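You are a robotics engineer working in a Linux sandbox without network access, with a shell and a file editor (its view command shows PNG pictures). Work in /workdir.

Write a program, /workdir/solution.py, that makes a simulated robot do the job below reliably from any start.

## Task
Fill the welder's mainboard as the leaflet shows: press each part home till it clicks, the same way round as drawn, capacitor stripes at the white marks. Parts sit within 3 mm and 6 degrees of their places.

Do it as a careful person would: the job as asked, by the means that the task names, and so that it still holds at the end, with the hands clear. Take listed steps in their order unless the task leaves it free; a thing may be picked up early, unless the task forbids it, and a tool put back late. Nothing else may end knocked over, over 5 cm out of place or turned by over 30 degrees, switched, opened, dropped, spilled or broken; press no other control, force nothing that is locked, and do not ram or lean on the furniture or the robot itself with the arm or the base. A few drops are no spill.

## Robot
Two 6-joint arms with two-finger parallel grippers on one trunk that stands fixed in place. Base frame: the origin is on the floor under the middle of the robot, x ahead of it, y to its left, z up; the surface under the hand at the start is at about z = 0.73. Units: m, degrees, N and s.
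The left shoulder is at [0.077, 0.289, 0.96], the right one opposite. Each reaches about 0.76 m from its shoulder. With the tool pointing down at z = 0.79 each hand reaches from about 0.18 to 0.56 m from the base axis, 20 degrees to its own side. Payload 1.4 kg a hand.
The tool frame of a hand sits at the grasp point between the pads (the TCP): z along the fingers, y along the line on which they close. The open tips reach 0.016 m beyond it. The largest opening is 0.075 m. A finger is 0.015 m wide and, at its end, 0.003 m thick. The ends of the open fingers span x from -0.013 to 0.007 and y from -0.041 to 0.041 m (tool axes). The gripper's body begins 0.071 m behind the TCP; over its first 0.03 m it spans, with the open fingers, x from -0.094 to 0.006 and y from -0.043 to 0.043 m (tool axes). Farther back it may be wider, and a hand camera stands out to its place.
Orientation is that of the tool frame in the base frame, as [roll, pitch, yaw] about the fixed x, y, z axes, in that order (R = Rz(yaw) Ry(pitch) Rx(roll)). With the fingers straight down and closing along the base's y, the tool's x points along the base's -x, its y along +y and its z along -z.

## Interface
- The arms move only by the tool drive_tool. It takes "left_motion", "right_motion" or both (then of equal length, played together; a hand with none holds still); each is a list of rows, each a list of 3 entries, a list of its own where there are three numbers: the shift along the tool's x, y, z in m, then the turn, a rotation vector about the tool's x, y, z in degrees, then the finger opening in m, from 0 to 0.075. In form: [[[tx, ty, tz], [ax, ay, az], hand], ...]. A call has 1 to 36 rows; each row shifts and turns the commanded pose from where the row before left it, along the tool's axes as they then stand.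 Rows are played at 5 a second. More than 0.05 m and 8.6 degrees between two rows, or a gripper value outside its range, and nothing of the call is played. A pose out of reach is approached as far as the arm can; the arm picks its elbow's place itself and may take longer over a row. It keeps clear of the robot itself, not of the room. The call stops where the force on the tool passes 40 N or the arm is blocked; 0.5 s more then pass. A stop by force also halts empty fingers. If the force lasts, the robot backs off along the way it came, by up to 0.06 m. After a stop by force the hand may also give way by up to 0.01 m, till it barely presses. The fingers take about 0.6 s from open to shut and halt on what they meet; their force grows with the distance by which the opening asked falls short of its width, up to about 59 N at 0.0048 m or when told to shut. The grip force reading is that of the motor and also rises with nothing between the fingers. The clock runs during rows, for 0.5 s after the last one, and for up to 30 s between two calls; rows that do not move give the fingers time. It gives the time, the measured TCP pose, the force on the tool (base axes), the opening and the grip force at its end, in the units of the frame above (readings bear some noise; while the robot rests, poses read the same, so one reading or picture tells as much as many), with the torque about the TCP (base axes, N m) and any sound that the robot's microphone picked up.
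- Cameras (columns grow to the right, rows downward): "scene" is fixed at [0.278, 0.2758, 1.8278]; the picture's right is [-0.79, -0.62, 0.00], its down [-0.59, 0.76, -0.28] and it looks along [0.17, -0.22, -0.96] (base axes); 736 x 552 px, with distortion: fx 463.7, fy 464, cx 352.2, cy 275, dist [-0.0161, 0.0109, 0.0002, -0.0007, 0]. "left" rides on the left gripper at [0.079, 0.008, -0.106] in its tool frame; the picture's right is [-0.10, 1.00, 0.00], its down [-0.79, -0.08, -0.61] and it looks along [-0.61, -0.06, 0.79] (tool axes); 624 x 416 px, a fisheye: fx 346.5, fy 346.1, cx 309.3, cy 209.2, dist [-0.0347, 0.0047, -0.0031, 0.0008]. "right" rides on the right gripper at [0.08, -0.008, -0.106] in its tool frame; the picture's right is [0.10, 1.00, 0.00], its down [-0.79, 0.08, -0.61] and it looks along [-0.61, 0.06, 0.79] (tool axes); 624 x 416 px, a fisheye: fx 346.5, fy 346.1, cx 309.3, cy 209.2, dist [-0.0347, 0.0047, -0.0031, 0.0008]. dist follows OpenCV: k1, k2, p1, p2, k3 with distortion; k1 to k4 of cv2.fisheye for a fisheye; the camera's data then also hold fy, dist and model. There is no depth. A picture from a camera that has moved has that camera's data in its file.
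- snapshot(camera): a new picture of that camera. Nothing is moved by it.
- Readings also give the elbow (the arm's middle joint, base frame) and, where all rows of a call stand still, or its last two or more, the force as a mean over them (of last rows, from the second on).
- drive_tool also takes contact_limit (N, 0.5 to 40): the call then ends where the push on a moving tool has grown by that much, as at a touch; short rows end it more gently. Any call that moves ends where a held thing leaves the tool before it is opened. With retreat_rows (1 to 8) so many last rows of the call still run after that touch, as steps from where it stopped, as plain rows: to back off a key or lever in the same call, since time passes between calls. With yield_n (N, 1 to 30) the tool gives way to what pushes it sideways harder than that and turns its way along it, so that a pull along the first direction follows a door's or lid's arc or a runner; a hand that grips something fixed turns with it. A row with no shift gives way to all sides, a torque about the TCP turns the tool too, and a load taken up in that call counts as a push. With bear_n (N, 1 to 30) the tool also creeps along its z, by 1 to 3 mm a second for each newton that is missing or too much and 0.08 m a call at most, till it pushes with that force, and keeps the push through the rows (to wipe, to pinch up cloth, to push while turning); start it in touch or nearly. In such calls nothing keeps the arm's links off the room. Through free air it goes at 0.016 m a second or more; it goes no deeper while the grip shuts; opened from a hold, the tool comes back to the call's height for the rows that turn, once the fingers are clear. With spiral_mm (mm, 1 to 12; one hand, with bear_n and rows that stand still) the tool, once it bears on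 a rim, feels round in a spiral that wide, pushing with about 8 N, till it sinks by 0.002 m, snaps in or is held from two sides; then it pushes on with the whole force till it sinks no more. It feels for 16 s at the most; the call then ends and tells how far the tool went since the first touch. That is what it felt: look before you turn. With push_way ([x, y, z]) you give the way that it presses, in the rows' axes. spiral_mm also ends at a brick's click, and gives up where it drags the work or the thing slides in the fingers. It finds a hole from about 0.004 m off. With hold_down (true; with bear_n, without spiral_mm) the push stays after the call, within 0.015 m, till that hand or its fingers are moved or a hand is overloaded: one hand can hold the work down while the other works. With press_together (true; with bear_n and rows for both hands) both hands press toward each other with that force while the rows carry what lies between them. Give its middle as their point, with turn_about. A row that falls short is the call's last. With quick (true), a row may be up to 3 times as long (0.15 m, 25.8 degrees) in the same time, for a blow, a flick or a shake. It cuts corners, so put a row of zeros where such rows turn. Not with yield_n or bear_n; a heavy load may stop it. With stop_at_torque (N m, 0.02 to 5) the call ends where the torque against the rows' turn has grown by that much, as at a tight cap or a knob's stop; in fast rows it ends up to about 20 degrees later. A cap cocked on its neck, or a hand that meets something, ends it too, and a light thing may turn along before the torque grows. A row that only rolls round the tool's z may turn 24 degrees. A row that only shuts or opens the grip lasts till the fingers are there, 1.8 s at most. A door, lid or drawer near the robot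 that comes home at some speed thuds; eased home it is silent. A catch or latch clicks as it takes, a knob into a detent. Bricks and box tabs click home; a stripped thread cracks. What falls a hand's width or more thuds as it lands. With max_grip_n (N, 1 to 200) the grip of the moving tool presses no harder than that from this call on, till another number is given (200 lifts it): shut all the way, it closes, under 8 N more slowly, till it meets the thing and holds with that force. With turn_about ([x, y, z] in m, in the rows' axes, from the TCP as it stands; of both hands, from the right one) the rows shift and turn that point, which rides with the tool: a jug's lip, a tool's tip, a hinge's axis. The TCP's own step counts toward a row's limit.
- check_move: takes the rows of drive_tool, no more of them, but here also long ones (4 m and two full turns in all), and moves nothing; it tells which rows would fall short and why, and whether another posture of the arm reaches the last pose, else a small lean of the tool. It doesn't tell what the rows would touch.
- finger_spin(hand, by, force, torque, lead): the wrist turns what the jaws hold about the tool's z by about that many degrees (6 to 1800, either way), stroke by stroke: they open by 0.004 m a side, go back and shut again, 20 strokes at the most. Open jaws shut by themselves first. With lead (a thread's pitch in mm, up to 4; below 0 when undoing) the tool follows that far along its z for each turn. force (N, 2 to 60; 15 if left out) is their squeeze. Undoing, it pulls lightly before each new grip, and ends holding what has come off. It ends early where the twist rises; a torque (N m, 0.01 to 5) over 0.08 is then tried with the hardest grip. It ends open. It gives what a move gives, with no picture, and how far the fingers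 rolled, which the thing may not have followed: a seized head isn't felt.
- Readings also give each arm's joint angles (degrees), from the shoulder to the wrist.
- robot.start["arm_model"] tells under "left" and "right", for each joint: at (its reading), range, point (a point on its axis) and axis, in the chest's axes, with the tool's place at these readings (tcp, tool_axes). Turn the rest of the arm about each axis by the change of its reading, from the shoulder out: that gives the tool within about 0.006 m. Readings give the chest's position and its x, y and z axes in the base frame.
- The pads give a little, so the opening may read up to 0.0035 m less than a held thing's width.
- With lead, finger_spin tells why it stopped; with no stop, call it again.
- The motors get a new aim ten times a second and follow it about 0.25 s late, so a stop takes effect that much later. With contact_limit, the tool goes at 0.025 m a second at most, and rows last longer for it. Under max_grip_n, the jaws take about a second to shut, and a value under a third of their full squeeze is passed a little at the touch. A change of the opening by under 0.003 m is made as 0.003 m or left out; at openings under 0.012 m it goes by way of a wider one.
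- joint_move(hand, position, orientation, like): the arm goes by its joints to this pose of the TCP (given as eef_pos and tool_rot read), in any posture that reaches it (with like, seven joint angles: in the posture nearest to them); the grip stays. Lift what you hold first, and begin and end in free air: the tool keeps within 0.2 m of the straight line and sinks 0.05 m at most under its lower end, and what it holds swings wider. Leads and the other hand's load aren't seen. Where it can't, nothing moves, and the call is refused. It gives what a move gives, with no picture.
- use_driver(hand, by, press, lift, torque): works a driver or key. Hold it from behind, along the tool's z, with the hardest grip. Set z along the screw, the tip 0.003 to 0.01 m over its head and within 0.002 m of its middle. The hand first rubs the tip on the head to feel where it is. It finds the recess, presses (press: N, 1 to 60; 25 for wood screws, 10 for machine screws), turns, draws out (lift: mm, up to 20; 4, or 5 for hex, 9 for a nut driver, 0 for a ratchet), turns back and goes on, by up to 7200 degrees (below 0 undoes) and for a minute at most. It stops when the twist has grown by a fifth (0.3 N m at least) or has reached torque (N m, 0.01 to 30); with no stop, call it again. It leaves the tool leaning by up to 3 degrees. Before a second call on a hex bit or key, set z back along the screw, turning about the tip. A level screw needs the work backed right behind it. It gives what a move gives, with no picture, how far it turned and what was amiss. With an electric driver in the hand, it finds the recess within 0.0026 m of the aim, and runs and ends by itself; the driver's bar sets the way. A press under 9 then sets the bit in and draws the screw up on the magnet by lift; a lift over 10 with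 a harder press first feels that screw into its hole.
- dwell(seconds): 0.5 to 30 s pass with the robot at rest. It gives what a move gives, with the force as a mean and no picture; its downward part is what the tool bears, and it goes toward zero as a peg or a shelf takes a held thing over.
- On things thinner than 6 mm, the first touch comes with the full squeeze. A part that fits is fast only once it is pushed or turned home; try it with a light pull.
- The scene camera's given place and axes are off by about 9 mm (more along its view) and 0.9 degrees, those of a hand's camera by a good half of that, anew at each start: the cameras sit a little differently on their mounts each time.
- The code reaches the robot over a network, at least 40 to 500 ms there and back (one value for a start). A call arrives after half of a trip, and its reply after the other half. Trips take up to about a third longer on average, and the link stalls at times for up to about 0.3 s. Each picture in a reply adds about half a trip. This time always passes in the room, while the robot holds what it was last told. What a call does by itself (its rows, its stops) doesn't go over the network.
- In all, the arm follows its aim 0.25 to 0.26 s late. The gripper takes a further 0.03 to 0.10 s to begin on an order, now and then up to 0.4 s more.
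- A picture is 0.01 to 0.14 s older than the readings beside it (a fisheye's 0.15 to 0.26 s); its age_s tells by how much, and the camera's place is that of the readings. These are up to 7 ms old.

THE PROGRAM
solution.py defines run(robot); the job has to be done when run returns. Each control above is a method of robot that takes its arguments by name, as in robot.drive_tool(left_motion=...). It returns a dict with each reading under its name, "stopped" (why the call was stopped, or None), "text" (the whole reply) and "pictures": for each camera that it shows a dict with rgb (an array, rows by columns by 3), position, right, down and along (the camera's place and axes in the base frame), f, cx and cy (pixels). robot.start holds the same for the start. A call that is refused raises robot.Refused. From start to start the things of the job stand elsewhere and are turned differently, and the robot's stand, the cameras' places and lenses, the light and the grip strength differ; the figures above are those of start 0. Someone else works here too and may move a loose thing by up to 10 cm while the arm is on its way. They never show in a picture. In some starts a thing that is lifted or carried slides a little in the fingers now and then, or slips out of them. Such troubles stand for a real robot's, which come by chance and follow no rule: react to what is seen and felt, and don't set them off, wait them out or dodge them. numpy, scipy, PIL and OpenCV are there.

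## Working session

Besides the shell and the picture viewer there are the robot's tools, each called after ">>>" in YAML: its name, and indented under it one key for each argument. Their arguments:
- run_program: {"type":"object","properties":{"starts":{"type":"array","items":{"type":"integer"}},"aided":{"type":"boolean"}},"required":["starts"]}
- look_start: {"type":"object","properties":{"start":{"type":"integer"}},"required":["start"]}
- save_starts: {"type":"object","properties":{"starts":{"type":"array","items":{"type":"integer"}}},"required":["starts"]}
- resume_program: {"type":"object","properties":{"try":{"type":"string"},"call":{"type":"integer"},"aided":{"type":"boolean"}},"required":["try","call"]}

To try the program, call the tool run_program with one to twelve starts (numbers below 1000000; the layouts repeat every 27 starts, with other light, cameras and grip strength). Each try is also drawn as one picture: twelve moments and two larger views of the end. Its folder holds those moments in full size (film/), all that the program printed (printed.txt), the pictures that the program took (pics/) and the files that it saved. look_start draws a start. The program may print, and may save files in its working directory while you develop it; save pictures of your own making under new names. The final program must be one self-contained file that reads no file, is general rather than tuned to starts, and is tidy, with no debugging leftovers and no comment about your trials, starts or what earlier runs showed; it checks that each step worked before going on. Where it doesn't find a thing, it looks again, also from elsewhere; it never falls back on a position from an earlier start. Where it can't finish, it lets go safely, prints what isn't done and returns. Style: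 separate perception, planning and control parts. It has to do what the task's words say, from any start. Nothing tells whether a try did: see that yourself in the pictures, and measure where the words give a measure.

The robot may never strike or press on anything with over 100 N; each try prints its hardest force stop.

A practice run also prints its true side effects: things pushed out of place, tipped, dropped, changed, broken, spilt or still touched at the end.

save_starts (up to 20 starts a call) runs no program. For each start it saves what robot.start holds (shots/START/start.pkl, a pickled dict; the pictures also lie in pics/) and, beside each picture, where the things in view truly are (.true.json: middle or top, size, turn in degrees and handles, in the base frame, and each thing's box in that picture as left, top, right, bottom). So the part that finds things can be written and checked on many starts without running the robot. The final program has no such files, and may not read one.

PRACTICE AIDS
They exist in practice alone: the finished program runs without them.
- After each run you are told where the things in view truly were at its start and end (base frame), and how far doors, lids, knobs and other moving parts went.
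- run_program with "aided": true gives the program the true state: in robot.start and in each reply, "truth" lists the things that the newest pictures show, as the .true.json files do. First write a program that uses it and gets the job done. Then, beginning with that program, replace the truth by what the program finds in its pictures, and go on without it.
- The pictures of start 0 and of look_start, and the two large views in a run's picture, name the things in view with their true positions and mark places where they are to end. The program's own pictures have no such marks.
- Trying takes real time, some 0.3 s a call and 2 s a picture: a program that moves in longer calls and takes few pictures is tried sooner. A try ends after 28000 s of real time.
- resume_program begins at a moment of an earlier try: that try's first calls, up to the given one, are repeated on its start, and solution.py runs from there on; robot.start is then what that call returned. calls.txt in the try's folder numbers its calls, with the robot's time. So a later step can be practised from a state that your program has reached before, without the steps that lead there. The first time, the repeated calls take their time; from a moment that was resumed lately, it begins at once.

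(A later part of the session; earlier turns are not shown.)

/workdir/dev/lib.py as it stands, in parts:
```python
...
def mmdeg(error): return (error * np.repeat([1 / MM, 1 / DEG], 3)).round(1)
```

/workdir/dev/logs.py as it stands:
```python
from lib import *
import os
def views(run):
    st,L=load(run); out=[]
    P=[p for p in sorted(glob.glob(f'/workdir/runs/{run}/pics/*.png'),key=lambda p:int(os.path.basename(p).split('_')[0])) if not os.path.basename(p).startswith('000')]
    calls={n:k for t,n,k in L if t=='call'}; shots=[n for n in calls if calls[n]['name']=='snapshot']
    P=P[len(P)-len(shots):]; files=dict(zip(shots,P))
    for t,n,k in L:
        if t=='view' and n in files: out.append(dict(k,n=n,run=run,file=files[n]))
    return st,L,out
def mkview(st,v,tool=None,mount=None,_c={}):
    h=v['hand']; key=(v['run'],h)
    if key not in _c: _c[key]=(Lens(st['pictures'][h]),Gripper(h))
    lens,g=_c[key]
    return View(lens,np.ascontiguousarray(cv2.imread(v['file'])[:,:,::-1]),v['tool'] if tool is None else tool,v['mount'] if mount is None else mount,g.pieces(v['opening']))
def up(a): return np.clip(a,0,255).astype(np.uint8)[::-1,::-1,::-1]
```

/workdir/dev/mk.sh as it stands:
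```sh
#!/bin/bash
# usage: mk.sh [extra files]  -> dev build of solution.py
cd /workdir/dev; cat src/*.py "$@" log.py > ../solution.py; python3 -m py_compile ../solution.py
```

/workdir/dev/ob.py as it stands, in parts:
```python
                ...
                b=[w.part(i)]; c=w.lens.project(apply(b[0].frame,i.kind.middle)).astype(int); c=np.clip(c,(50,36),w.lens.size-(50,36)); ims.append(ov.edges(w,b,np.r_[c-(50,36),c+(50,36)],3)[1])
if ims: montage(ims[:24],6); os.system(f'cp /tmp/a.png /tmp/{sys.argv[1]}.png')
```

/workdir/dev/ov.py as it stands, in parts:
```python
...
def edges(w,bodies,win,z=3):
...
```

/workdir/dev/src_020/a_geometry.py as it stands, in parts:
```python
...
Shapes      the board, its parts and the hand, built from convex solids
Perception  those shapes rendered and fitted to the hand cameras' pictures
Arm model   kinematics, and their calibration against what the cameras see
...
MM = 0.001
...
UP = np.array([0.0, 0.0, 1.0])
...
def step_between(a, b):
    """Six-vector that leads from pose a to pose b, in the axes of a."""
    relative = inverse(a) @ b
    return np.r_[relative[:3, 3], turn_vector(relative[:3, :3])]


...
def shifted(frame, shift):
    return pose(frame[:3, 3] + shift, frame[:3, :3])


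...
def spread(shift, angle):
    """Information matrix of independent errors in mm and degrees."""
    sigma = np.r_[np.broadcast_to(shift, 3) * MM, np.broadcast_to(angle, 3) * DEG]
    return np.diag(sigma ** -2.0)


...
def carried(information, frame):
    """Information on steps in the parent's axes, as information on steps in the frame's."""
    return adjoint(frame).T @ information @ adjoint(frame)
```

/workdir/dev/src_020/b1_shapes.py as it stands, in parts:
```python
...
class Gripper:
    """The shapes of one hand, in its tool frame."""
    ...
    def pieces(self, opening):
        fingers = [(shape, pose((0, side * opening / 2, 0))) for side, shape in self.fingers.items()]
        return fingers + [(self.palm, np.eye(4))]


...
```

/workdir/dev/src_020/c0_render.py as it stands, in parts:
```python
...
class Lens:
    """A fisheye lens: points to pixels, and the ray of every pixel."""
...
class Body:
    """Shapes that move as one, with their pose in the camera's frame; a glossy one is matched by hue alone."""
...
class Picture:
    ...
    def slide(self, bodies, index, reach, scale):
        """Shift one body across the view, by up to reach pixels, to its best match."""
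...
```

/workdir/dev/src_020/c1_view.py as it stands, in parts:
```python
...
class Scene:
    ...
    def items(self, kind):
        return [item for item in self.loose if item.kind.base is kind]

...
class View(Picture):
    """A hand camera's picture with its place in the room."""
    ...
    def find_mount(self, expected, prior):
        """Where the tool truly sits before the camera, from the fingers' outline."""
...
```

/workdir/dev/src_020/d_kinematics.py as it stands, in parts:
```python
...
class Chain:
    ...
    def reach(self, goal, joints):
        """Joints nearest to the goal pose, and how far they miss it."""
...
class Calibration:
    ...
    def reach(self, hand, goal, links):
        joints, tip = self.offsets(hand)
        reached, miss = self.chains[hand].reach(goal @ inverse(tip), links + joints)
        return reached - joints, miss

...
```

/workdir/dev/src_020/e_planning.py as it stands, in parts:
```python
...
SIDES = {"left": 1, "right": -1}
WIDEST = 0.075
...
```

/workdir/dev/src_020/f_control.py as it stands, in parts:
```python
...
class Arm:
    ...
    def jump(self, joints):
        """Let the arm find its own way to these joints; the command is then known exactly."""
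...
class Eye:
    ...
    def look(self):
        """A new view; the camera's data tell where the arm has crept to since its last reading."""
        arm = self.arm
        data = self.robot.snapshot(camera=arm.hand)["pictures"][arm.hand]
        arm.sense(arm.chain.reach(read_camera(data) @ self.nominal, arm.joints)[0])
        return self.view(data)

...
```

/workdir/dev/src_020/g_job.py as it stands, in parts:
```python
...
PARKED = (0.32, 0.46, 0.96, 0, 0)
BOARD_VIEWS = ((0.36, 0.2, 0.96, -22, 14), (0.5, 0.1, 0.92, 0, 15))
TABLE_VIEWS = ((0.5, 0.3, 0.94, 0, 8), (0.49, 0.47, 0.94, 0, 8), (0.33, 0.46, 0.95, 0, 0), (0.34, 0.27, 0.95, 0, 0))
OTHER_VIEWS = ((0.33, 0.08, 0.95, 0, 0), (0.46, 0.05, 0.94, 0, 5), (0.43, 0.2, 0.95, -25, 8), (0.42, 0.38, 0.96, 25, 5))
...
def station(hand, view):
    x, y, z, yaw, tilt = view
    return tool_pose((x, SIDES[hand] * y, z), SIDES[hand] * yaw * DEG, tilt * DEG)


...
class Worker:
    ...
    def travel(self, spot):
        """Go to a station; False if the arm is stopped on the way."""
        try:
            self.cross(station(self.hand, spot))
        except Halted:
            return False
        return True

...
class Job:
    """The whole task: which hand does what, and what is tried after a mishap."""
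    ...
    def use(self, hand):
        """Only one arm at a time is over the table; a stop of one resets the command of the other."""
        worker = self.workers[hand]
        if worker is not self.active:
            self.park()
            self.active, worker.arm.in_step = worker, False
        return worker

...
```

```bash
cd /workdir/dev; cat src/c0_render.py | sed -n 130,266p; cat lib.py | head -40
```

```text
        stiffness = 6 * slack ** 2
        colours = self.colours.copy()
        self.match_backdrop(image - colours[0], (weight * (labels == 0)).reshape(depth.shape), slack)
        for _ in range(2):
            error = (image - self.paint(colours)).reshape(-1, 3)
            total = np.stack([np.bincount(labels, weight * e, len(colours)) for e in error.T], axis=1)
            colours += (total + stiffness * (self.colours - colours)) / (area + stiffness)
        return colours

    def match_backdrop(self, tint, weight, slack):
        """What no body covers is continued from the picture round it."""
        stack = np.dstack([tint * weight[..., None], weight]).astype(np.float32)
        small = cv2.resize(stack, None, fx=0.25, fy=0.25, interpolation=cv2.INTER_AREA)
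        small = blurred(small, 0.6 + 0.4 * slack) + 0.01 * blurred(small, 4 + slack)
        self.backdrop = cv2.resize(small[..., :3] / (small[..., 3:] + 1e-5), self.patch.shape[::-1])

    def nearest(self, reach):
        """Per pixel, the nearest body within reach and its distance."""
        key = np.floor(self.coarse(self.nearness) * 1000) * 64 + self.owners[self.coarse(self.patch)] + 1
        key = cv2.dilate(key.astype(np.float32), np.ones((2 * reach + 1,) * 2, np.uint8))
        return key % 64 - 1, 1000 / np.maximum(key // 64, 1)


LENS_BLUR = 0.85
# Red, green and blue light on faces that look down, sideways and up.
SHADING = ((0.3, 0.54, 1.0), (0.34, 0.58, 1.0), (0.4, 0.63, 1.0))


def blurred(image, sigma):
    return cv2.GaussianBlur(image, (0, 0), sigma, borderType=cv2.BORDER_REPLICATE)


def contrast(image, scale):
    """The picture's structure at one scale, free of slow changes in the light."""
    return blurred(image, scale) - blurred(image, 3 * scale + 1)


def hues(image):
    """The picture with its light and shade taken out."""
    return 170 * image / (np.abs(image).mean(axis=-1, keepdims=True) + 1)


def crop(image, window):
    return image[window[1]:window[3], window[0]:window[2]]


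class Fit:
    """A body's pose as found in a picture, how certain it is and how well it matches."""

    def __init__(self, frame, information=None, likeness=0.0, support=0):
        self.frame = frame
        self.information = np.zeros((6, 6)) if information is None else information
        self.likeness = likeness
        self.support = support


class Picture:
    """A hand camera's picture, to which bodies are fitted."""

    def __init__(self, lens, rgb, up):
        self.lens, self.up = lens, up
        self.image = rgb.astype(np.float32)

    def compare(self, bodies, index, scale, margin=0):
        """Rendering round one body, with the picture and the model at this scale."""
        window = self.lens.window(bodies[index].points(), int(4 * scale + 6 + margin))
        size = window[2:] - window[:2]
        if size.min() < 12:
            return None
        view = Rendering(self.lens, bodies, window, self.up, 2 if size.prod() < 40000 and scale < 2 else 1)
        image = crop(self.image, window)
        model = view.paint(view.match_colours(image, scale + margin))
        if bodies[index].glossy:
            image, model = hues(image), hues(model)
        return view, contrast(image, scale), contrast(model, scale)

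    def fit(self, bodies, index, prior, scales, expected=None):
        """Move one body till it matches the picture, from coarse scales to fine ones."""
        expected = bodies[index].frame if expected is None else expected
        for scale in scales:
            result = self.fit_once(bodies, index, expected, prior, scale)
            bodies[index].frame = result.frame
        return result

    def fit_once(self, bodies, index, expected, prior, scale):
        frame = bodies[index].frame
        compared = self.compare(bodies, index, scale)
        if compared is None:
            return Fit(frame)
        view, seen, model = compared
        owner, distance = view.nearest(int(1.5 * scale + 1.5))
        slope = np.stack([cv2.Sobel(model, -1, *order, scale=1 / 8) for order in ((1, 0), (0, 1))], axis=-1)
        strength = np.einsum("yxcd,yxcd->yx", slope, slope)
        usable = np.zeros(owner.shape, bool)
        stride = max(1, int(scale / 1.4))
        usable[2:-2:stride, 2:-2:stride] = True
        rows, columns = np.nonzero(usable & (owner == index) & (strength > (3.0 / scale) ** 2))
        if len(rows) < 20:
            return Fit(frame)
        thinning = len(rows) // 9000 + 1
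        rows, columns = rows[::thinning], columns[::thinning]
        rays = crop(np.moveaxis(self.lens.rays[1], 0, -1), view.window)[rows, columns]
        points = apply(inverse(frame), rays * distance[rows, columns, None])
        slope, strength, wanted = slope[rows, columns], strength[rows, columns], model[rows, columns]
        jacobian = slope @ self.lens.flow(frame, points)
        variance = 2.0 ** 2 + strength * (0.35 * scale) ** 2
        share = thinning * stride ** 2 / (25 * scale)
        for _ in range(8):
            pixels = (self.lens.project(apply(frame, points)) - view.window[:2]).astype(np.float32)
            found = cv2.remap(seen, pixels[:, None], None, cv2.INTER_LINEAR, borderMode=cv2.BORDER_REPLICATE)[:, 0]
            error = found - wanted
            weight = share / (variance + 0.25 * (error ** 2).sum(axis=1))
            weighted = (jacobian * weight[:, None, None]).reshape(-1, 6)
            information = weighted.T @ jacobian.reshape(-1, 6)
            gradient = weighted.T @ error.ravel() + prior @ step_between(expected, frame)
            frame = frame @ step_pose(-np.linalg.solve(information + prior, gradient))
        even = 1 / variance[:, None]
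        likeness = (even * found * wanted).sum() / np.sqrt((even * found ** 2).sum() * (even * wanted ** 2).sum() + 1e-9)
        return Fit(frame, information, likeness, len(rows) * thinning * stride ** 2)

    def slide(self, bodies, index, reach, scale):
        """Shift one body across the view, by up to reach pixels, to its best match."""
        compared = self.compare(bodies, index, scale, reach)
        if compared is None:
            return
        view, seen, model = compared
        owner, distance = view.nearest(int(1.5 * scale + 1.5))
        mine = owner == index
        if mine.sum() < 30:
            return
        seen, model = (image / np.sqrt(np.linalg.norm(image, axis=2, keepdims=True) + 4) for image in (seen, model))
        padded = cv2.copyMakeBorder(seen, *[reach] * 4, cv2.BORDER_CONSTANT)
        score = cv2.matchTemplate(padded, model * mine[..., None], cv2.TM_CCORR)
        shift = np.array(cv2.minMaxLoc(score)[3]) - reach
        middle = np.argwhere(mine).mean(axis=0)[::-1] + view.window[:2]
        move = (self.lens.ray(middle + shift) - self.lens.ray(middle)) * np.median(distance[mine])
        bodies[index].frame = shifted(bodies[index].frame, move)
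import glob,pickle,sys
for _f in sorted(glob.glob('/workdir/dev/src/*.py')): exec(compile(open(_f).read(),_f,'exec'))
from data import *
np.set_printoptions(precision=2,suppress=True,linewidth=220)
def mmdeg(error): return (error * np.repeat([1 / MM, 1 / DEG], 3)).round(1)
```

```bash
cd /workdir/dev; cat > m2.py <<'E'
from ov import *
run='022_start59'
st,L,V=views(run)
vs=[k for t,n,k in L if t=='view' and k['hand']=='right']
v0=vs[0]
lens=Lens(st['pictures']['right']); g=Gripper('right')
w=View(lens,st['pictures']['right']['rgb'],v0['tool'],v0['mount'],g.pieces(v0['opening']))
prior=carried(spread((2.8, 2.8, 5.5), 0.4), v0['mount'])
fit=w.find_mount(v0['mount'],prior); print(fit.likeness,mmdeg(step_between(v0['mount'],fit.frame)))
a=edges(w,[Body(w.hand.pieces,v0['mount'])],(0,0,624,416),1)[1]
b=edges(w,[Body(w.hand.pieces,fit.frame)],(0,0,624,416),1)[1]
v=[v for v in V if v['hand']=='right'][0]
w=mkview(st,v); c=edges(w,[w.hand],(0,0,624,416),1)[1]
v=[v for v in V if v['hand']=='right' and v['n']==215][0]
w=mkview(st,v); d=edges(w,[w.hand],(0,0,624,416),1)[1]
cv2.imwrite('/tmp/a.png',np.vstack([np.hstack([a,b]),np.hstack([c,d])]))
E
python3 m2.py
```

```text
0.67367405 [-1.1  0.6  7.7  2.1  1.5  1.8]
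```

View /tmp/a.png

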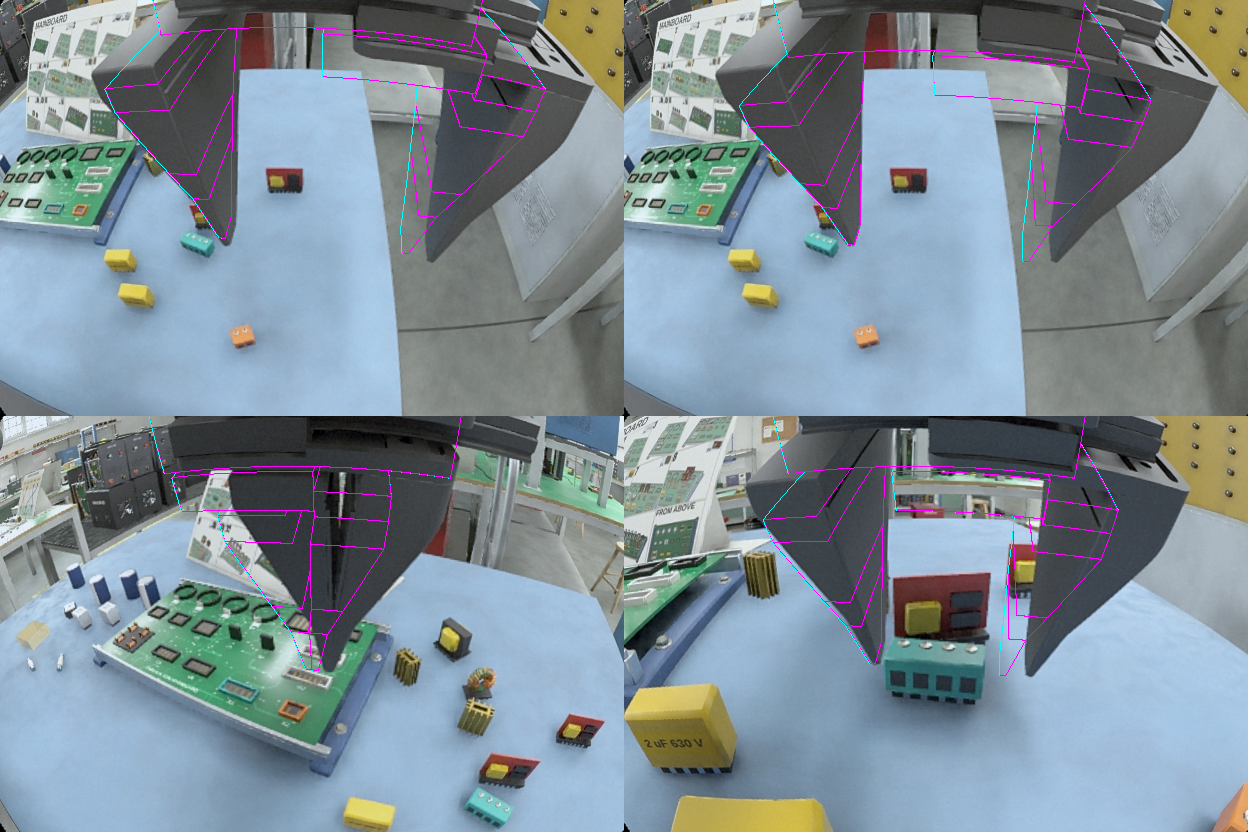

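```bash
cd /workdir/dev; cat > m3.py <<'E'
from ov import *
import time
def find(w,expected,prior,depths,reach):
    fits=[]
    for depth in depths:
        bodies=[Body(w.hand.pieces,shifted(expected,UP*depth*MM))]
        w.slide(bodies,0,reach,3)
        fits.append(w.fit(bodies,0,prior,(6,4,3,3,2,2,1.5,1,1),expected))
    return fits
run='022_start59'
st,L,V=views(run)
vs=[k for t,n,k in L if t=='view' and k['hand']=='right']
v0=vs[0]
lens=Lens(st['pictures']['right']); g=Gripper('right')
w=View(lens,st['pictures']['right']['rgb'],v0['tool'],v0['mount'],g.pieces(v0['opening']))
prior=carried(spread((2.8, 2.8, 5.5), 0.4), v0['mount'])
t=time.time()
for f in find(w,v0['mount'],prior,range(-28,22,7),45): print(round(f.likeness,2),mmdeg(step_between(v0['mount'],f.frame)),(f.frame[:3,3]-v0['mount'][:3,3])/MM)
print(time.time()-t)
v=[v for v in V if v['hand']=='right'][0]
w=mkview(st,v)
for f in find(w,v0['mount'],prior,range(-28,22,7),45): print(round(f.likeness,2),mmdeg(step_between(v0['mount'],f.frame)))
E
python3 m3.py
```

```text
0.46 [ 15.3  -9.5 -23.3   2.9   2.1   0.6] [ -7.9    1.49 -28.34]
0.57 [ 10.1  -6.7 -11.4  -0.   -0.    0.4] [ -5.65  -1.52 -15.55]
0.57 [ 10.1  -6.7 -11.3  -0.   -0.    0.4] [ -5.65  -1.53 -15.53]
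0.58 [ 5.7 -4.6 -3.3 -1.6 -3.   0.3] [-4.   -2.84 -6.36]
0.54 [-1.9  4.8 -5.3 -0.7 -0.4 -1.2] [ 4.64  5.13 -2.73]
0.67 [-1.1  0.6  7.7  2.1  1.5  1.8] [ 0.44 -3.77  6.79]
0.68 [-5.6  3.4 16.1  1.9  1.9  1.9] [ 2.82 -5.12 16.35]
0.68 [-5.6  3.4 16.   1.9  1.9  1.9] [ 2.82 -5.09 16.34]
3.990374803543091
0.65 [ 15.7  -7.2 -22.8  -0.2  -1.6   0.2]
0.78 [  9.   -7.4 -11.7   0.4  -1.    0.5]
0.79 [  9.1  -7.4 -11.7   0.4  -1.    0.5]
0.71 [ 5.6 -7.  -6.9 -0.3 -1.7  0.4]
0.72 [ 1.3 -6.9  0.3 -0.2 -1.5  0.7]
0.71 [-2.2 -6.8  6.6 -0.4 -1.  -0.5]
0.48 [-7.4 -0.9 -0.8  0.8 -0.1 -0.1]
0.65 [-8.5  0.6 -1.4 -0.3 -0.5  0.2]
```

```bash
cd /workdir/dev; cat > dv_m.py <<'E'

def run(robot):
    job=Job(robot)
    for hand, worker in job.workers.items():
        worker.arm.jump(worker.arm.reach(station(hand, PARKED))[0])
    for hand in reversed(SIDES):
        w=job.use(hand)
        for jaw,spot in ((WIDEST,TABLE_VIEWS[3]),(0,(0.33,0.2,0.95,0,0)),(0,BOARD_VIEWS[0]),(WIDEST,OTHER_VIEWS[0]),(0,TABLE_VIEWS[3])):
            w.arm.jaw=jaw; w.travel(spot); w.eye.look()
E
./mk.sh dv_m.py
```

```text
(no output)
```

>>> run_program:
  starts: [59,31,40,61,32,66,84,9]
  aided: true

```text
start 59: the program ran to its end; ended at 49 s after 29 calls; force stops 0; side effects: none; picture: runs/023_start59/film.png
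truly, at the start (base frame, m): bus capacitor middle [0.579, 0.24, 0.755], turned -72.0 degrees; bus capacitor middle [0.586, 0.305, 0.755], turned -123.0 degrees; bus capacitor middle [0.547, 0.367, 0.755], turned -81.0 degrees; bus capacitor middle [0.563, 0.509, 0.755], turned -124.0 degrees; auxiliary transformer middle [0.65, -0.253, 0.751], turned -128.0 degrees; mains choke middle [0.578, -0.295, 0.753], turned -70.0 degrees; plug-in relay middle [0.504, 0.272, 0.747], turned -91.0 degrees; plug-in relay middle [0.47, 0.324, 0.747], turned -93.0 degrees; diode bridge middle [0.481, 0.398, 0.739], turned -114.0 degrees; clip-on heat sink middle [0.578, -0.202, 0.748], turned -128.0 degrees; clip-on heat sink middle [0.526, -0.295, 0.748], turned -97.0 degrees; gate driver card middle [0.464, -0.338, 0.752], turned -86.0 degrees; gate driver card middle [0.538, -0.433, 0.752], turned -89.0 degrees; board fuse middle [0.38, 0.273, 0.735], turned -129.0 degrees; board fuse middle [0.34, 0.335, 0.735], turned -99.0 degrees; fuse cover middle [0.385, 0.415, 0.742], turned -78.0 degrees
truly, at the end (base frame, m): bus capacitor middle [0.579, 0.24, 0.755], turned -72.0 degrees; bus capacitor middle [0.586, 0.305, 0.755], turned -123.0 degrees; bus capacitor middle [0.547, 0.367, 0.755], turned -81.0 degrees; bus capacitor middle [0.563, 0.509, 0.755], turned -124.0 degrees; auxiliary transformer middle [0.65, -0.253, 0.751], turned -128.0 degrees; mains choke middle [0.578, -0.295, 0.753], turned -70.0 degrees; plug-in relay middle [0.504, 0.272, 0.747], turned -91.0 degrees; plug-in relay middle [0.47, 0.324, 0.747], turned -93.0 degrees; diode bridge middle [0.481, 0.398, 0.739], turned -114.0 degrees; clip-on heat sink middle [0.578, -0.202, 0.748], turned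 -128.0 degrees; clip-on heat sink middle [0.526, -0.295, 0.748], turned -97.0 degrees; gate driver card middle [0.464, -0.338, 0.752], turned -86.0 degrees; gate driver card middle [0.538, -0.433, 0.752], turned -89.0 degrees; board fuse middle [0.38, 0.273, 0.735], turned -129.0 degrees; board fuse middle [0.34, 0.335, 0.735], turned -99.0 degrees; fuse cover middle [0.385, 0.415, 0.742], turned -78.0 degrees
cpu 3

start 31: the program ran to its end; ended at 46 s after 29 calls; force stops 0; side effects: none; picture: runs/023_start31/film.png
truly, at the start (base frame, m): bus capacitor middle [0.573, 0.232, 0.755], turned -79.0 degrees; bus capacitor middle [0.654, 0.267, 0.755], turned -65.0 degrees; bus capacitor middle [0.541, 0.399, 0.755], turned -92.0 degrees; bus capacitor middle [0.601, 0.404, 0.755], turned -126.0 degrees; auxiliary transformer middle [0.6, -0.22, 0.751], turned -96.0 degrees; mains choke middle [0.543, -0.311, 0.753], turned -101.0 degrees; plug-in relay middle [0.4, 0.192, 0.747], turned -94.0 degrees; plug-in relay middle [0.572, 0.334, 0.747], turned -76.0 degrees; diode bridge middle [0.424, 0.385, 0.739], turned -96.0 degrees; clip-on heat sink middle [0.438, -0.255, 0.748], turned -110.0 degrees; clip-on heat sink middle [0.493, -0.324, 0.748], turned -92.0 degrees; gate driver card middle [0.448, -0.316, 0.752], turned -68.0 degrees; gate driver card middle [0.526, -0.418, 0.752], turned -66.0 degrees; board fuse middle [0.313, 0.178, 0.735], turned -111.0 degrees; board fuse middle [0.377, 0.262, 0.735], turned -92.0 degrees; fuse cover middle [0.481, 0.496, 0.742], turned -105.0 degrees
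truly, at the end (base frame, m): bus capacitor middle [0.573, 0.232, 0.755], turned -79.0 degrees; bus capacitor middle [0.654, 0.267, 0.755], turned -65.0 degrees; bus capacitor middle [0.541, 0.399, 0.755], turned -92.0 degrees; bus capacitor middle [0.601, 0.404, 0.755], turned -126.0 degrees; auxiliary transformer middle [0.6, -0.22, 0.751], turned -96.0 degrees; mains choke middle [0.543, -0.311, 0.753], turned -101.0 degrees; plug-in relay middle [0.4, 0.192, 0.747], turned -94.0 degrees; plug-in relay middle [0.572, 0.334, 0.747], turned -76.0 degrees; diode bridge middle [0.424, 0.385, 0.739], turned -96.0 degrees; clip-on heat sink middle [0.438, -0.255, 0.748], turned -110.0 degrees; clip-on heat sink middle [0.493, -0.324, 0.748], turned -92.0 degrees; gate driver card middle [0.448, -0.316, 0.752], turned -68.0 degrees; gate driver card middle [0.526, -0.418, 0.752], turned -66.0 degrees; board fuse middle [0.313, 0.178, 0.735], turned -111.0 degrees; board fuse middle [0.377, 0.262, 0.735], turned -92.0 degrees; fuse cover middle [0.481, 0.496, 0.742], turned -105.0 degrees
cpu 4

start 40: the program ran to its end; ended at 52 s after 29 calls; force stops 0; side effects: none; picture: runs/023_start40/film.png
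truly, at the start (base frame, m): bus capacitor middle [0.561, 0.251, 0.755], turned -84.0 degrees; bus capacitor middle [0.57, 0.341, 0.755], turned -86.0 degrees; bus capacitor middle [0.503, 0.382, 0.755], turned -94.0 degrees; bus capacitor middle [0.538, 0.451, 0.755], turned -119.0 degrees; auxiliary transformer middle [0.62, -0.211, 0.751], turned -73.0 degrees; mains choke middle [0.537, -0.251, 0.753], turned -58.0 degrees; plug-in relay middle [0.485, 0.267, 0.747], turned -111.0 degrees; plug-in relay middle [0.465, 0.33, 0.747], turned -77.0 degrees; diode bridge middle [0.428, 0.409, 0.739], turned -104.0 degrees; clip-on heat sink middle [0.44, -0.216, 0.748], turned -84.0 degrees; clip-on heat sink middle [0.39, -0.291, 0.748], turned -103.0 degrees; gate driver card middle [0.463, -0.365, 0.752], turned -103.0 degrees; gate driver card middle [0.67, -0.338, 0.752], turned -53.0 degrees; board fuse middle [0.293, 0.136, 0.735], turned -69.0 degrees; board fuse middle [0.401, 0.303, 0.735], turned -96.0 degrees; fuse cover middle [0.372, 0.482, 0.742], turned -103.0 degrees
truly, at the end (base frame, m): bus capacitor middle [0.561, 0.251, 0.755], turned -84.0 degrees; bus capacitor middle [0.57, 0.341, 0.755], turned -86.0 degrees; bus capacitor middle [0.503, 0.382, 0.755], turned -94.0 degrees; bus capacitor middle [0.538, 0.451, 0.755], turned -119.0 degrees; auxiliary transformer middle [0.62, -0.211, 0.751], turned -73.0 degrees; mains choke middle [0.537, -0.251, 0.753], turned -58.0 degrees; plug-in relay middle [0.485, 0.267, 0.747], turned -111.0 degrees; plug-in relay middle [0.465, 0.33, 0.747], turned -77.0 degrees; diode bridge middle [0.428, 0.409, 0.739], turned -104.0 degrees; clip-on heat sink middle [0.44, -0.216, 0.748], turned -84.0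 degrees; clip-on heat sink middle [0.39, -0.291, 0.748], turned -103.0 degrees; gate driver card middle [0.463, -0.365, 0.752], turned -103.0 degrees; gate driver card middle [0.67, -0.338, 0.752], turned -53.0 degrees; board fuse middle [0.293, 0.136, 0.735], turned -69.0 degrees; board fuse middle [0.401, 0.303, 0.735], turned -96.0 degrees; fuse cover middle [0.372, 0.482, 0.742], turned -103.0 degrees
cpu 4

start 61: the program ran to its end; ended at 47 s after 29 calls; force stops 0; side effects: none; picture: runs/023_start61/film.png
truly, at the start (base frame, m): bus capacitor middle [0.564, 0.273, 0.755], turned -72.0 degrees; bus capacitor middle [0.619, 0.34, 0.755], turned -83.0 degrees; bus capacitor middle [0.524, 0.391, 0.755], turned -85.0 degrees; bus capacitor middle [0.572, 0.447, 0.755], turned -101.0 degrees; auxiliary transformer middle [0.611, -0.254, 0.751], turned -70.0 degrees; mains choke middle [0.551, -0.236, 0.753], turned -55.0 degrees; plug-in relay middle [0.39, 0.221, 0.747], turned -73.0 degrees; plug-in relay middle [0.471, 0.297, 0.747], turned -102.0 degrees; diode bridge middle [0.426, 0.399, 0.739], turned -68.0 degrees; clip-on heat sink middle [0.393, -0.201, 0.748], turned -66.0 degrees; clip-on heat sink middle [0.446, -0.2, 0.748], turned -72.0 degrees; gate driver card middle [0.546, -0.3, 0.752], turned -122.0 degrees; gate driver card middle [0.531, -0.382, 0.752], turned -71.0 degrees; board fuse middle [0.359, 0.159, 0.735], turned -117.0 degrees; board fuse middle [0.336, 0.317, 0.735], turned -99.0 degrees; fuse cover middle [0.499, 0.491, 0.742], turned -87.0 degrees
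truly, at the end (base frame, m): bus capacitor middle [0.564, 0.273, 0.755], turned -72.0 degrees; bus capacitor middle [0.619, 0.34, 0.755], turned -83.0 degrees; bus capacitor middle [0.524, 0.391, 0.755], turned -85.0 degrees; bus capacitor middle [0.572, 0.447, 0.755], turned -101.0 degrees; auxiliary transformer middle [0.611, -0.254, 0.751], turned -70.0 degrees; mains choke middle [0.551, -0.236, 0.753], turned -55.0 degrees; plug-in relay middle [0.39, 0.221, 0.747], turned -73.0 degrees; plug-in relay middle [0.471, 0.297, 0.747], turned -102.0 degrees; diode bridge middle [0.426, 0.399, 0.739], turned -68.0 degrees; clip-on heat sink middle [0.393, -0.201, 0.748], turned -66.0 degrees; clip-on heat sink middle [0.446, -0.2, 0.748], turned -72.0 degrees; gate driver card middle [0.546, -0.3, 0.752], turned -122.0 degrees; gate driver card middle [0.531, -0.382, 0.752], turned -71.0 degrees; board fuse middle [0.359, 0.159, 0.735], turned -117.0 degrees; board fuse middle [0.336, 0.317, 0.735], turned -99.0 degrees; fuse cover middle [0.499, 0.491, 0.742], turned -87.0 degrees
cpu 4

start 32: the program ran to its end; ended at 44 s after 29 calls; force stops 0; side effects: none; picture: runs/023_start32/film.png
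truly, at the start (base frame, m): bus capacitor middle [0.579, 0.24, 0.755], turned -72.0 degrees; bus capacitor middle [0.586, 0.305, 0.755], turned -123.0 degrees; bus capacitor middle [0.547, 0.367, 0.755], turned -81.0 degrees; bus capacitor middle [0.563, 0.509, 0.755], turned -124.0 degrees; auxiliary transformer middle [0.65, -0.253, 0.751], turned -128.0 degrees; mains choke middle [0.578, -0.295, 0.753], turned -70.0 degrees; plug-in relay middle [0.504, 0.272, 0.747], turned -91.0 degrees; plug-in relay middle [0.47, 0.324, 0.747], turned -93.0 degrees; diode bridge middle [0.481, 0.398, 0.739], turned -114.0 degrees; clip-on heat sink middle [0.578, -0.202, 0.748], turned -128.0 degrees; clip-on heat sink middle [0.526, -0.295, 0.748], turned -97.0 degrees; gate driver card middle [0.464, -0.338, 0.752], turned -86.0 degrees; gate driver card middle [0.538, -0.433, 0.752], turned -89.0 degrees; board fuse middle [0.38, 0.273, 0.735], turned -129.0 degrees; board fuse middle [0.34, 0.335, 0.735], turned -99.0 degrees; fuse cover middle [0.385, 0.415, 0.742], turned -78.0 degrees
truly, at the end (base frame, m): bus capacitor middle [0.579, 0.24, 0.755], turned -72.0 degrees; bus capacitor middle [0.586, 0.305, 0.755], turned -123.0 degrees; bus capacitor middle [0.547, 0.367, 0.755], turned -81.0 degrees; bus capacitor middle [0.563, 0.509, 0.755], turned -124.0 degrees; auxiliary transformer middle [0.65, -0.253, 0.751], turned -128.0 degrees; mains choke middle [0.578, -0.295, 0.753], turned -70.0 degrees; plug-in relay middle [0.504, 0.272, 0.747], turned -91.0 degrees; plug-in relay middle [0.47, 0.324, 0.747], turned -93.0 degrees; diode bridge middle [0.481, 0.398, 0.739], turned -114.0 degrees; clip-on heat sink middle [0.578, -0.202, 0.748], turned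 -128.0 degrees; clip-on heat sink middle [0.526, -0.295, 0.748], turned -97.0 degrees; gate driver card middle [0.464, -0.338, 0.752], turned -86.0 degrees; gate driver card middle [0.538, -0.433, 0.752], turned -89.0 degrees; board fuse middle [0.38, 0.273, 0.735], turned -129.0 degrees; board fuse middle [0.34, 0.335, 0.735], turned -99.0 degrees; fuse cover middle [0.385, 0.415, 0.742], turned -78.0 degrees
cpu 4

start 66: the program ran to its end; ended at 41 s after 29 calls; force stops 0; side effects: none; picture: runs/023_start66/film.png
truly, at the start (base frame, m): bus capacitor middle [0.595, 0.271, 0.755], turned -63.0 degrees; bus capacitor middle [0.588, 0.362, 0.755], turned -93.0 degrees; bus capacitor middle [0.593, 0.425, 0.755], turned -61.0 degrees; bus capacitor middle [0.55, 0.491, 0.755], turned -75.0 degrees; auxiliary transformer middle [0.631, -0.199, 0.751], turned -104.0 degrees; mains choke middle [0.562, -0.255, 0.753], turned -82.0 degrees; plug-in relay middle [0.531, 0.231, 0.747], turned -86.0 degrees; plug-in relay middle [0.48, 0.345, 0.747], turned -82.0 degrees; diode bridge middle [0.338, 0.281, 0.739], turned -99.0 degrees; clip-on heat sink middle [0.448, -0.222, 0.748], turned -57.0 degrees; clip-on heat sink middle [0.614, -0.275, 0.748], turned -58.0 degrees; gate driver card middle [0.506, -0.331, 0.752], turned -94.0 degrees; gate driver card middle [0.545, -0.428, 0.752], turned -117.0 degrees; board fuse middle [0.314, 0.139, 0.735], turned -106.0 degrees; board fuse middle [0.444, 0.376, 0.735], turned -88.0 degrees; fuse cover middle [0.342, 0.399, 0.742], turned -96.0 degrees
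truly, at the end (base frame, m): bus capacitor middle [0.595, 0.271, 0.755], turned -63.0 degrees; bus capacitor middle [0.588, 0.362, 0.755], turned -93.0 degrees; bus capacitor middle [0.593, 0.425, 0.755], turned -61.0 degrees; bus capacitor middle [0.55, 0.491, 0.755], turned -75.0 degrees; auxiliary transformer middle [0.631, -0.199, 0.751], turned -104.0 degrees; mains choke middle [0.562, -0.255, 0.753], turned -82.0 degrees; plug-in relay middle [0.531, 0.231, 0.747], turned -86.0 degrees; plug-in relay middle [0.48, 0.345, 0.747], turned -82.0 degrees; diode bridge middle [0.338, 0.281, 0.739], turned -99.0 degrees; clip-on heat sink middle [0.448, -0.222, 0.748], turned -57.0 degrees; clip-on heat sink middle [0.614, -0.275, 0.748], turned -58.0 degrees; gate driver card middle [0.506, -0.331, 0.752], turned -94.0 degrees; gate driver card middle [0.545, -0.428, 0.752], turned -117.0 degrees; board fuse middle [0.314, 0.139, 0.735], turned -106.0 degrees; board fuse middle [0.444, 0.376, 0.735], turned -88.0 degrees; fuse cover middle [0.342, 0.399, 0.742], turned -96.0 degrees
cpu 3

start 84: the program ran to its end; ended at 43 s after 29 calls; force stops 0; side effects: none; picture: runs/023_start84/film.png
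truly, at the start (base frame, m): bus capacitor middle [0.602, 0.265, 0.755], turned -125.0 degrees; bus capacitor middle [0.618, 0.353, 0.755], turned -55.0 degrees; bus capacitor middle [0.52, 0.38, 0.755], turned -73.0 degrees; bus capacitor middle [0.624, 0.474, 0.755], turned -106.0 degrees; auxiliary transformer middle [0.591, -0.248, 0.751], turned -112.0 degrees; mains choke middle [0.659, -0.327, 0.753], turned -88.0 degrees; plug-in relay middle [0.474, 0.259, 0.747], turned -62.0 degrees; plug-in relay middle [0.477, 0.323, 0.747], turned -83.0 degrees; diode bridge middle [0.31, 0.384, 0.739], turned -112.0 degrees; clip-on heat sink middle [0.381, -0.224, 0.748], turned -64.0 degrees; clip-on heat sink middle [0.433, -0.271, 0.748], turned -68.0 degrees; gate driver card middle [0.528, -0.266, 0.752], turned -111.0 degrees; gate driver card middle [0.571, -0.369, 0.752], turned -89.0 degrees; board fuse middle [0.52, 0.279, 0.735], turned -67.0 degrees; board fuse middle [0.402, 0.356, 0.735], turned -67.0 degrees; fuse cover middle [0.519, 0.449, 0.742], turned -87.0 degrees
truly, at the end (base frame, m): bus capacitor middle [0.602, 0.265, 0.755], turned -125.0 degrees; bus capacitor middle [0.618, 0.353, 0.755], turned -55.0 degrees; bus capacitor middle [0.52, 0.38, 0.755], turned -73.0 degrees; bus capacitor middle [0.624, 0.474, 0.755], turned -106.0 degrees; auxiliary transformer middle [0.591, -0.248, 0.751], turned -112.0 degrees; mains choke middle [0.659, -0.327, 0.753], turned -88.0 degrees; plug-in relay middle [0.474, 0.259, 0.747], turned -62.0 degrees; plug-in relay middle [0.477, 0.323, 0.747], turned -83.0 degrees; diode bridge middle [0.31, 0.384, 0.739], turned -112.0 degrees; clip-on heat sink middle [0.381, -0.224, 0.748], turned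 -64.0 degrees; clip-on heat sink middle [0.433, -0.271, 0.748], turned -68.0 degrees; gate driver card middle [0.528, -0.266, 0.752], turned -111.0 degrees; gate driver card middle [0.571, -0.369, 0.752], turned -89.0 degrees; board fuse middle [0.52, 0.279, 0.735], turned -67.0 degrees; board fuse middle [0.402, 0.356, 0.735], turned -67.0 degrees; fuse cover middle [0.519, 0.449, 0.742], turned -87.0 degrees
cpu 4

start 9: the program ran to its end; ended at 47 s after 29 calls; force stops 0; side effects: none; picture: runs/023_start9/film.png
truly, at the start (base frame, m): bus capacitor middle [0.62, 0.266, 0.755], turned -118.0 degrees; bus capacitor middle [0.676, 0.206, 0.755], turned -80.0 degrees; bus capacitor middle [0.503, 0.383, 0.755], turned -67.0 degrees; bus capacitor middle [0.575, 0.507, 0.755], turned -97.0 degrees; auxiliary transformer middle [0.624, -0.199, 0.751], turned -119.0 degrees; mains choke middle [0.609, -0.336, 0.753], turned -61.0 degrees; plug-in relay middle [0.402, 0.179, 0.747], turned -119.0 degrees; plug-in relay middle [0.575, 0.344, 0.747], turned -57.0 degrees; diode bridge middle [0.543, 0.268, 0.739], turned -107.0 degrees; clip-on heat sink middle [0.542, -0.256, 0.748], turned -114.0 degrees; clip-on heat sink middle [0.469, -0.302, 0.748], turned -86.0 degrees; gate driver card middle [0.416, -0.302, 0.752], turned -90.0 degrees; gate driver card middle [0.638, -0.401, 0.752], turned -110.0 degrees; board fuse middle [0.301, 0.134, 0.735], turned -60.0 degrees; board fuse middle [0.331, 0.3, 0.735], turned -118.0 degrees; fuse cover middle [0.501, 0.485, 0.742], turned -78.0 degrees
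truly, at the end (base frame, m): bus capacitor middle [0.62, 0.266, 0.755], turned -118.0 degrees; bus capacitor middle [0.676, 0.206, 0.755], turned -80.0 degrees; bus capacitor middle [0.503, 0.383, 0.755], turned -67.0 degrees; bus capacitor middle [0.575, 0.507, 0.755], turned -97.0 degrees; auxiliary transformer middle [0.624, -0.199, 0.751], turned -119.0 degrees; mains choke middle [0.609, -0.336, 0.753], turned -61.0 degrees; plug-in relay middle [0.402, 0.179, 0.747], turned -119.0 degrees; plug-in relay middle [0.575, 0.344, 0.747], turned -57.0 degrees; diode bridge middle [0.543, 0.268, 0.739], turned -107.0 degrees; clip-on heat sink middle [0.542, -0.256, 0.748], turned -114.0 degrees; clip-on heat sink middle [0.469, -0.302, 0.748], turned -86.0 degrees; gate driver card middle [0.416, -0.302, 0.752], turned -90.0 degrees; gate driver card middle [0.638, -0.401, 0.752], turned -110.0 degrees; board fuse middle [0.301, 0.134, 0.735], turned -60.0 degrees; board fuse middle [0.331, 0.3, 0.735], turned -118.0 degrees; fuse cover middle [0.501, 0.485, 0.742], turned -78.0 degrees
cpu 4
```

```bash
cd /workdir/dev; cat > m4.py <<'E'
from ov import *
import time
SC=(6,4,3,3,2,2,1.5,1,1)
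def guesses(w,expected,prior,depths,reach):
    fits=[]
    for depth in depths:
        bodies=[Body(w.hand.pieces,shifted(expected,UP*depth*MM))]
        w.slide(bodies,0,reach,3)
        fits.append(w.fit(bodies,0,prior,SC,expected))
    return fits
runs=sys.argv[1:]
ims=[]
for run in runs:
    st,L,V=views(run)
    for h in ('right','left'):
        nominal=[k for t,n,k in L if t=='view' and k['hand']==h][0]['mount']
        prior=carried(spread((2.8, 2.8, 5.5), 0.4), nominal)
        vs=[v for v in V if v['hand']==h]
        print(run,h,'old',mmdeg(step_between(nominal,vs[0]['mount'])))
        for i,v in enumerate(vs):
            w=mkview(st,v)
            F=guesses(w,nominal,prior,range(-21,22,7),45)
            b=max(F,key=lambda f:f.likeness)
            wrong=[f.likeness for f in F if np.linalg.norm(step_between(f.frame,b.frame)[:3])>2*MM]
            print('   ',i,round(b.likeness,2),mmdeg(step_between(nominal,b.frame)),'n',7-len(wrong),'wrong',round(max(wrong,default=0),2),flush=True)
            if run==runs[0]: ims.append(cv2.resize(edges(w,[Body(w.hand.pieces,b.frame)],(0,0,624,416),1)[1],None,fx=.6,fy=.6))
if '59' in runs[0]: cv2.imwrite('/tmp/a.png',np.vstack([np.hstack(ims[:5]),np.hstack(ims[5:])]))
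E
export OMP_NUM_THREADS=1; (python3 m4.py 023_start59 023_start31 023_start40 023_start61 > /tmp/m4a.txt &  python3 m4.py 023_start32 023_start66 023_start84 023_start9 > /tmp/m4b.txt; wait); cat /tmp/m4a.txt /tmp/m4b.txt
```

```text
023_start59 right old [-1.1  0.6  7.7  2.   1.5  1.7]
    0 0.68 [ 10.   -6.7 -11.5  -0.   -0.2   0.4] n 2 wrong 0.65
    1 0.8 [  8.8  -7.5 -11.7   0.5  -1.1   0.7] n 2 wrong 0.71
    2 0.8 [  8.9  -7.5 -11.6   0.5  -0.9   0.6] n 2 wrong 0.69
    3 0.67 [ 10.   -6.7 -11.5   0.1  -0.2   0.5] n 2 wrong 0.62
    4 0.82 [  9.1  -7.7 -11.7   0.7  -0.8   1. ] n 2 wrong 0.67
023_start59 left old [11.  -0.5 -7.7 -0.3 -0.7 -0.3]
    0 0.72 [11.  -0.4 -7.8 -0.4 -0.7 -0.2] n 2 wrong 0.66
    1 0.76 [ 6.8 -0.9 -2.8  1.2 -0.  -0.7] n 1 wrong 0.74
    2 0.79 [ 9.9 -0.1 -8.  -0.5 -1.7  0.2] n 2 wrong 0.71
    3 0.67 [11.  -0.5 -7.7 -0.3 -0.7 -0.3] n 2 wrong 0.6
    4 0.75 [ 9.9 -0.1 -8.1 -0.7 -1.8 -0.8] n 1 wrong 0.67
023_start31 right old [-13.2  -0.4   7.2   0.2  -0.7   0.5]
    0 0.74 [-13.2  -0.4   7.    0.2  -0.8   0.5] n 3 wrong 0.55
    1 0.79 [-14.6  -0.7   6.7   0.2  -2.    0. ] n 3 wrong 0.39
    2 0.83 [-14.1  -0.7   6.8   0.3  -1.6  -0.3] n 2 wrong 0.75
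    3 0.71 [-13.3  -0.3   7.3   0.3  -0.5   0.7] n 3 wrong 0.47
    4 0.83 [-14.5  -0.8   6.7   0.3  -1.9  -0.1] n 3 wrong 0.5
023_start31 left old [ 2.8 -1.2 -5.5  0.5 -0.1 -0.2]
    0 0.7 [ 2.9 -1.2 -5.5  0.4 -0.  -0.2] n 2 wrong 0.63
    1 0.7 [ 1.3 -1.3 -5.5  0.6 -1.5 -0.8] n 2 wrong 0.56
    2 0.79 [ 1.7 -1.  -5.7  0.4 -1.   0.5] n 1 wrong 0.72
    3 0.63 [ 2.9 -1.2 -5.4  0.4 -0.  -0.3] n 2 wrong 0.48
    4 0.76 [-6.7 -2.4  6.6  1.  -1.3 -0.3] n 1 wrong 0.76
023_start40 right old [  8.9   2.7 -13.2   0.3  -0.3   0.3]
    0 0.83 [  8.9   2.7 -13.4   0.3  -0.4   0.3] n 2 wrong 0.51
    1 0.87 [  7.5   2.6 -13.6   0.3  -1.7   0.4] n 2 wrong 0.72
    2 0.91 [  7.4   2.4 -13.6   0.5  -1.7   0.4] n 1 wrong 0.89
    3 0.76 [  8.8   2.7 -13.3   0.4  -0.4   0.3] n 2 wrong 0.5
    4 0.86 [  7.4   2.5 -13.5   0.3  -1.7   0.4] n 2 wrong 0.63
023_start40 left old [ 4.   2.5 -1.2 -0.1 -0.8  0.4]
    0 0.73 [ 4.1  2.4 -1.1 -0.2 -0.6  0.2] n 3 wrong 0.67
    1 0.71 [ 2.9  2.8 -1.2 -0.2 -1.5  0.2] n 4 wrong 0.7
    2 0.69 [ 3.   2.9 -1.7 -0.3 -2.1  0.3] n 4 wrong 0.63
    3 0.69 [ 4.1  2.4 -1.1 -0.  -0.6  0.3] n 3 wrong 0.5
    4 0.71 [ 2.8  2.9 -1.4 -0.3 -1.7  0.4] n 4 wrong 0.57
023_start61 right old [ 9.9 -5.1 -9.5  0.3 -0.5  0.6]
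    0 0.83 [10.  -5.  -9.5  0.3 -0.4  0.7] n 3 wrong 0.6
    1 0.8 [ 8.8 -5.6 -9.6  0.7 -1.1  0.9] n 1 wrong 0.68
    2 0.82 [ 8.8 -5.7 -9.6  0.6 -1.2  0.7] n 2 wrong 0.69
    3 0.76 [ 9.9 -5.  -9.5  0.3 -0.5  0.7] n 2 wrong 0.71
    4 0.8 [ 8.8 -5.7 -9.7  0.8 -1.2  1.2] n 3 wrong 0.67
023_start61 left old [-6.2  2.1  4.2  0.1  0.3 -0.7]
    0 0.76 [-6.2  2.1  4.2  0.   0.4 -0.8] n 4 wrong 0.6
    1 0.72 [-7.6  2.4  3.8 -0.  -1.  -0.5] n 3 wrong 0.47
    2 0.8 [-7.4  2.4  3.9 -0.  -0.8 -0.6] n 3 wrong 0.57
    3 0.74 [-6.2  2.1  4.3  0.1  0.5 -0.7] n 2 wrong 0.42
    4 0.8 [-7.5  2.5  3.8 -0.1 -0.9 -0.8] n 4 wrong 0.53
023_start32 right old [-6.9  2.2  8.6  0.1 -0.1 -0. ]
    0 0.79 [-7.1  2.3  8.5  0.  -0.3  0.1] n 3 wrong 0.44
    1 0.74 [-8.1  2.1  8.1 -0.1 -1.5 -0.1] n 1 wrong 0.66
    2 0.82 [-7.9  1.8  8.2  0.1 -1.3 -0.8] n 1 wrong 0.75
    3 0.72 [-6.9  2.4  8.7  0.1 -0.1  0.2] n 3 wrong 0.43
    4 0.73 [-8.3  2.   8.   0.1 -1.7  0.1] n 3 wrong 0.38
023_start32 left old [-9.6  4.7 -0.7  0.  -0.3 -0.7]
    0 0.76 [-9.6  4.8 -0.7 -0.  -0.2 -0.7] n 4 wrong 0.55
    1 0.75 [-10.7   5.   -1.2  -0.   -1.4  -0.9] n 2 wrong 0.61
    2 0.81 [-10.7   5.2  -1.2  -0.2  -1.4  -0.7] n 1 wrong 0.62
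    3 0.71 [-9.6  4.7 -0.8  0.  -0.2 -0.6] n 3 wrong 0.49
    4 0.8 [-10.8   5.2  -1.2  -0.2  -1.5  -0.8] n 3 wrong 0.66
023_start66 right old [-1.6  2.9 -6.  -0.2 -0.4  0.6]
    0 0.81 [-1.6  2.8 -6.1 -0.3 -0.5  0.5] n 2 wrong 0.63
    1 0.79 [-2.7  2.9 -6.4 -0.3 -1.6  0.4] n 2 wrong 0.68
    2 0.88 [-2.9  2.9 -6.5 -0.4 -1.8 -0. ] n 1 wrong 0.86
    3 0.77 [-1.7  2.8 -6.  -0.2 -0.5  0.5] n 2 wrong 0.56
    4 0.84 [-2.9  2.7 -6.4 -0.1 -1.7  0.3] n 2 wrong 0.66
023_start66 left old [-1.8  2.7 10.  -0.2 -0.5 -0.7]
    0 0.69 [-1.7  2.7 10.1 -0.3 -0.4 -0.7] n 3 wrong 0.48
    1 0.6 [-0.1  2.9  6.2 -0.2 -0.2 -1.1] n 2 wrong 0.42
    2 0.57 [ 13.2   4.1 -15.4  -0.3  -0.5   0.1] n 1 wrong 0.56
    3 0.65 [-1.8  2.6 10.2 -0.2 -0.4 -0.8] n 4 wrong 0.38
    4 0.7 [-0.2  3.4  6.4 -1.1 -0.1 -1.7] n 1 wrong 0.61
023_start84 right old [-7.5 -3.6  6.   0.5 -0.7  0.5]
    0 0.82 [-7.3 -3.6  5.9  0.5 -0.5  0.6] n 3 wrong 0.58
    1 0.75 [-8.7 -4.   5.5  0.6 -1.8  0.6] n 3 wrong 0.68
    2 0.82 [-8.3 -4.2  5.9  0.9 -1.1  0.7] n 2 wrong 0.6
    3 0.76 [-7.4 -3.5  6.2  0.5 -0.4  0.6] n 3 wrong 0.63
    4 0.79 [-8.3 -4.2  5.8  0.8 -1.2  0.2] n 3 wrong 0.53
023_start84 left old [ 8.2 -2.2 -7.5  0.2 -0.  -0.3]
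    0 0.76 [ 8.3 -2.3 -7.6  0.3 -0.1 -0.2] n 2 wrong 0.7
    1 0.73 [ 7.2 -2.1 -8.   0.2 -1.1 -0.1] n 2 wrong 0.67
    2 0.78 [ 7.1 -2.2 -7.9  0.4 -1.1  0.5] n 1 wrong 0.72
    3 0.64 [ 8.3 -2.1 -7.6  0.2 -0.1 -0.1] n 2 wrong 0.62
    4 0.8 [ 7.1 -2.1 -8.   0.3 -1.2 -0.1] n 2 wrong 0.68
023_start9 right old [-2.6 -4.5 -0.6  0.6 -0.2  1.1]
    0 0.8 [-2.6 -4.4 -0.6  0.5 -0.2  1.1] n 3 wrong 0.54
    1 0.81 [-3.8 -4.9 -1.1  0.7 -1.6  1.3] n 4 wrong 0.59
    2 0.83 [-3.7 -5.  -1.   0.7 -1.4  1.2] n 1 wrong 0.73
    3 0.76 [-2.7 -4.4 -0.5  0.6 -0.1  1. ] n 3 wrong 0.52
    4 0.81 [-3.9 -5.  -1.   0.7 -1.3  0.7] n 3 wrong 0.53
023_start9 left old [ 8.8 -1.4 -4.9 -0.  -0.  -0.1]
    0 0.79 [ 8.9 -1.4 -4.9  0.1  0.1 -0.1] n 3 wrong 0.6
    1 0.66 [ 7.8 -1.2 -5.2  0.  -1.  -0.1] n 2 wrong 0.66
    2 0.73 [ 8.1 -0.9 -5.1 -0.3 -0.6 -0. ] n 1 wrong 0.71
    3 0.72 [ 9.  -1.4 -4.9  0.1  0.1 -0.1] n 2 wrong 0.5
    4 0.77 [ 7.7 -1.2 -5.2  0.1 -1.1  0.2] n 3 wrong 0.65
```

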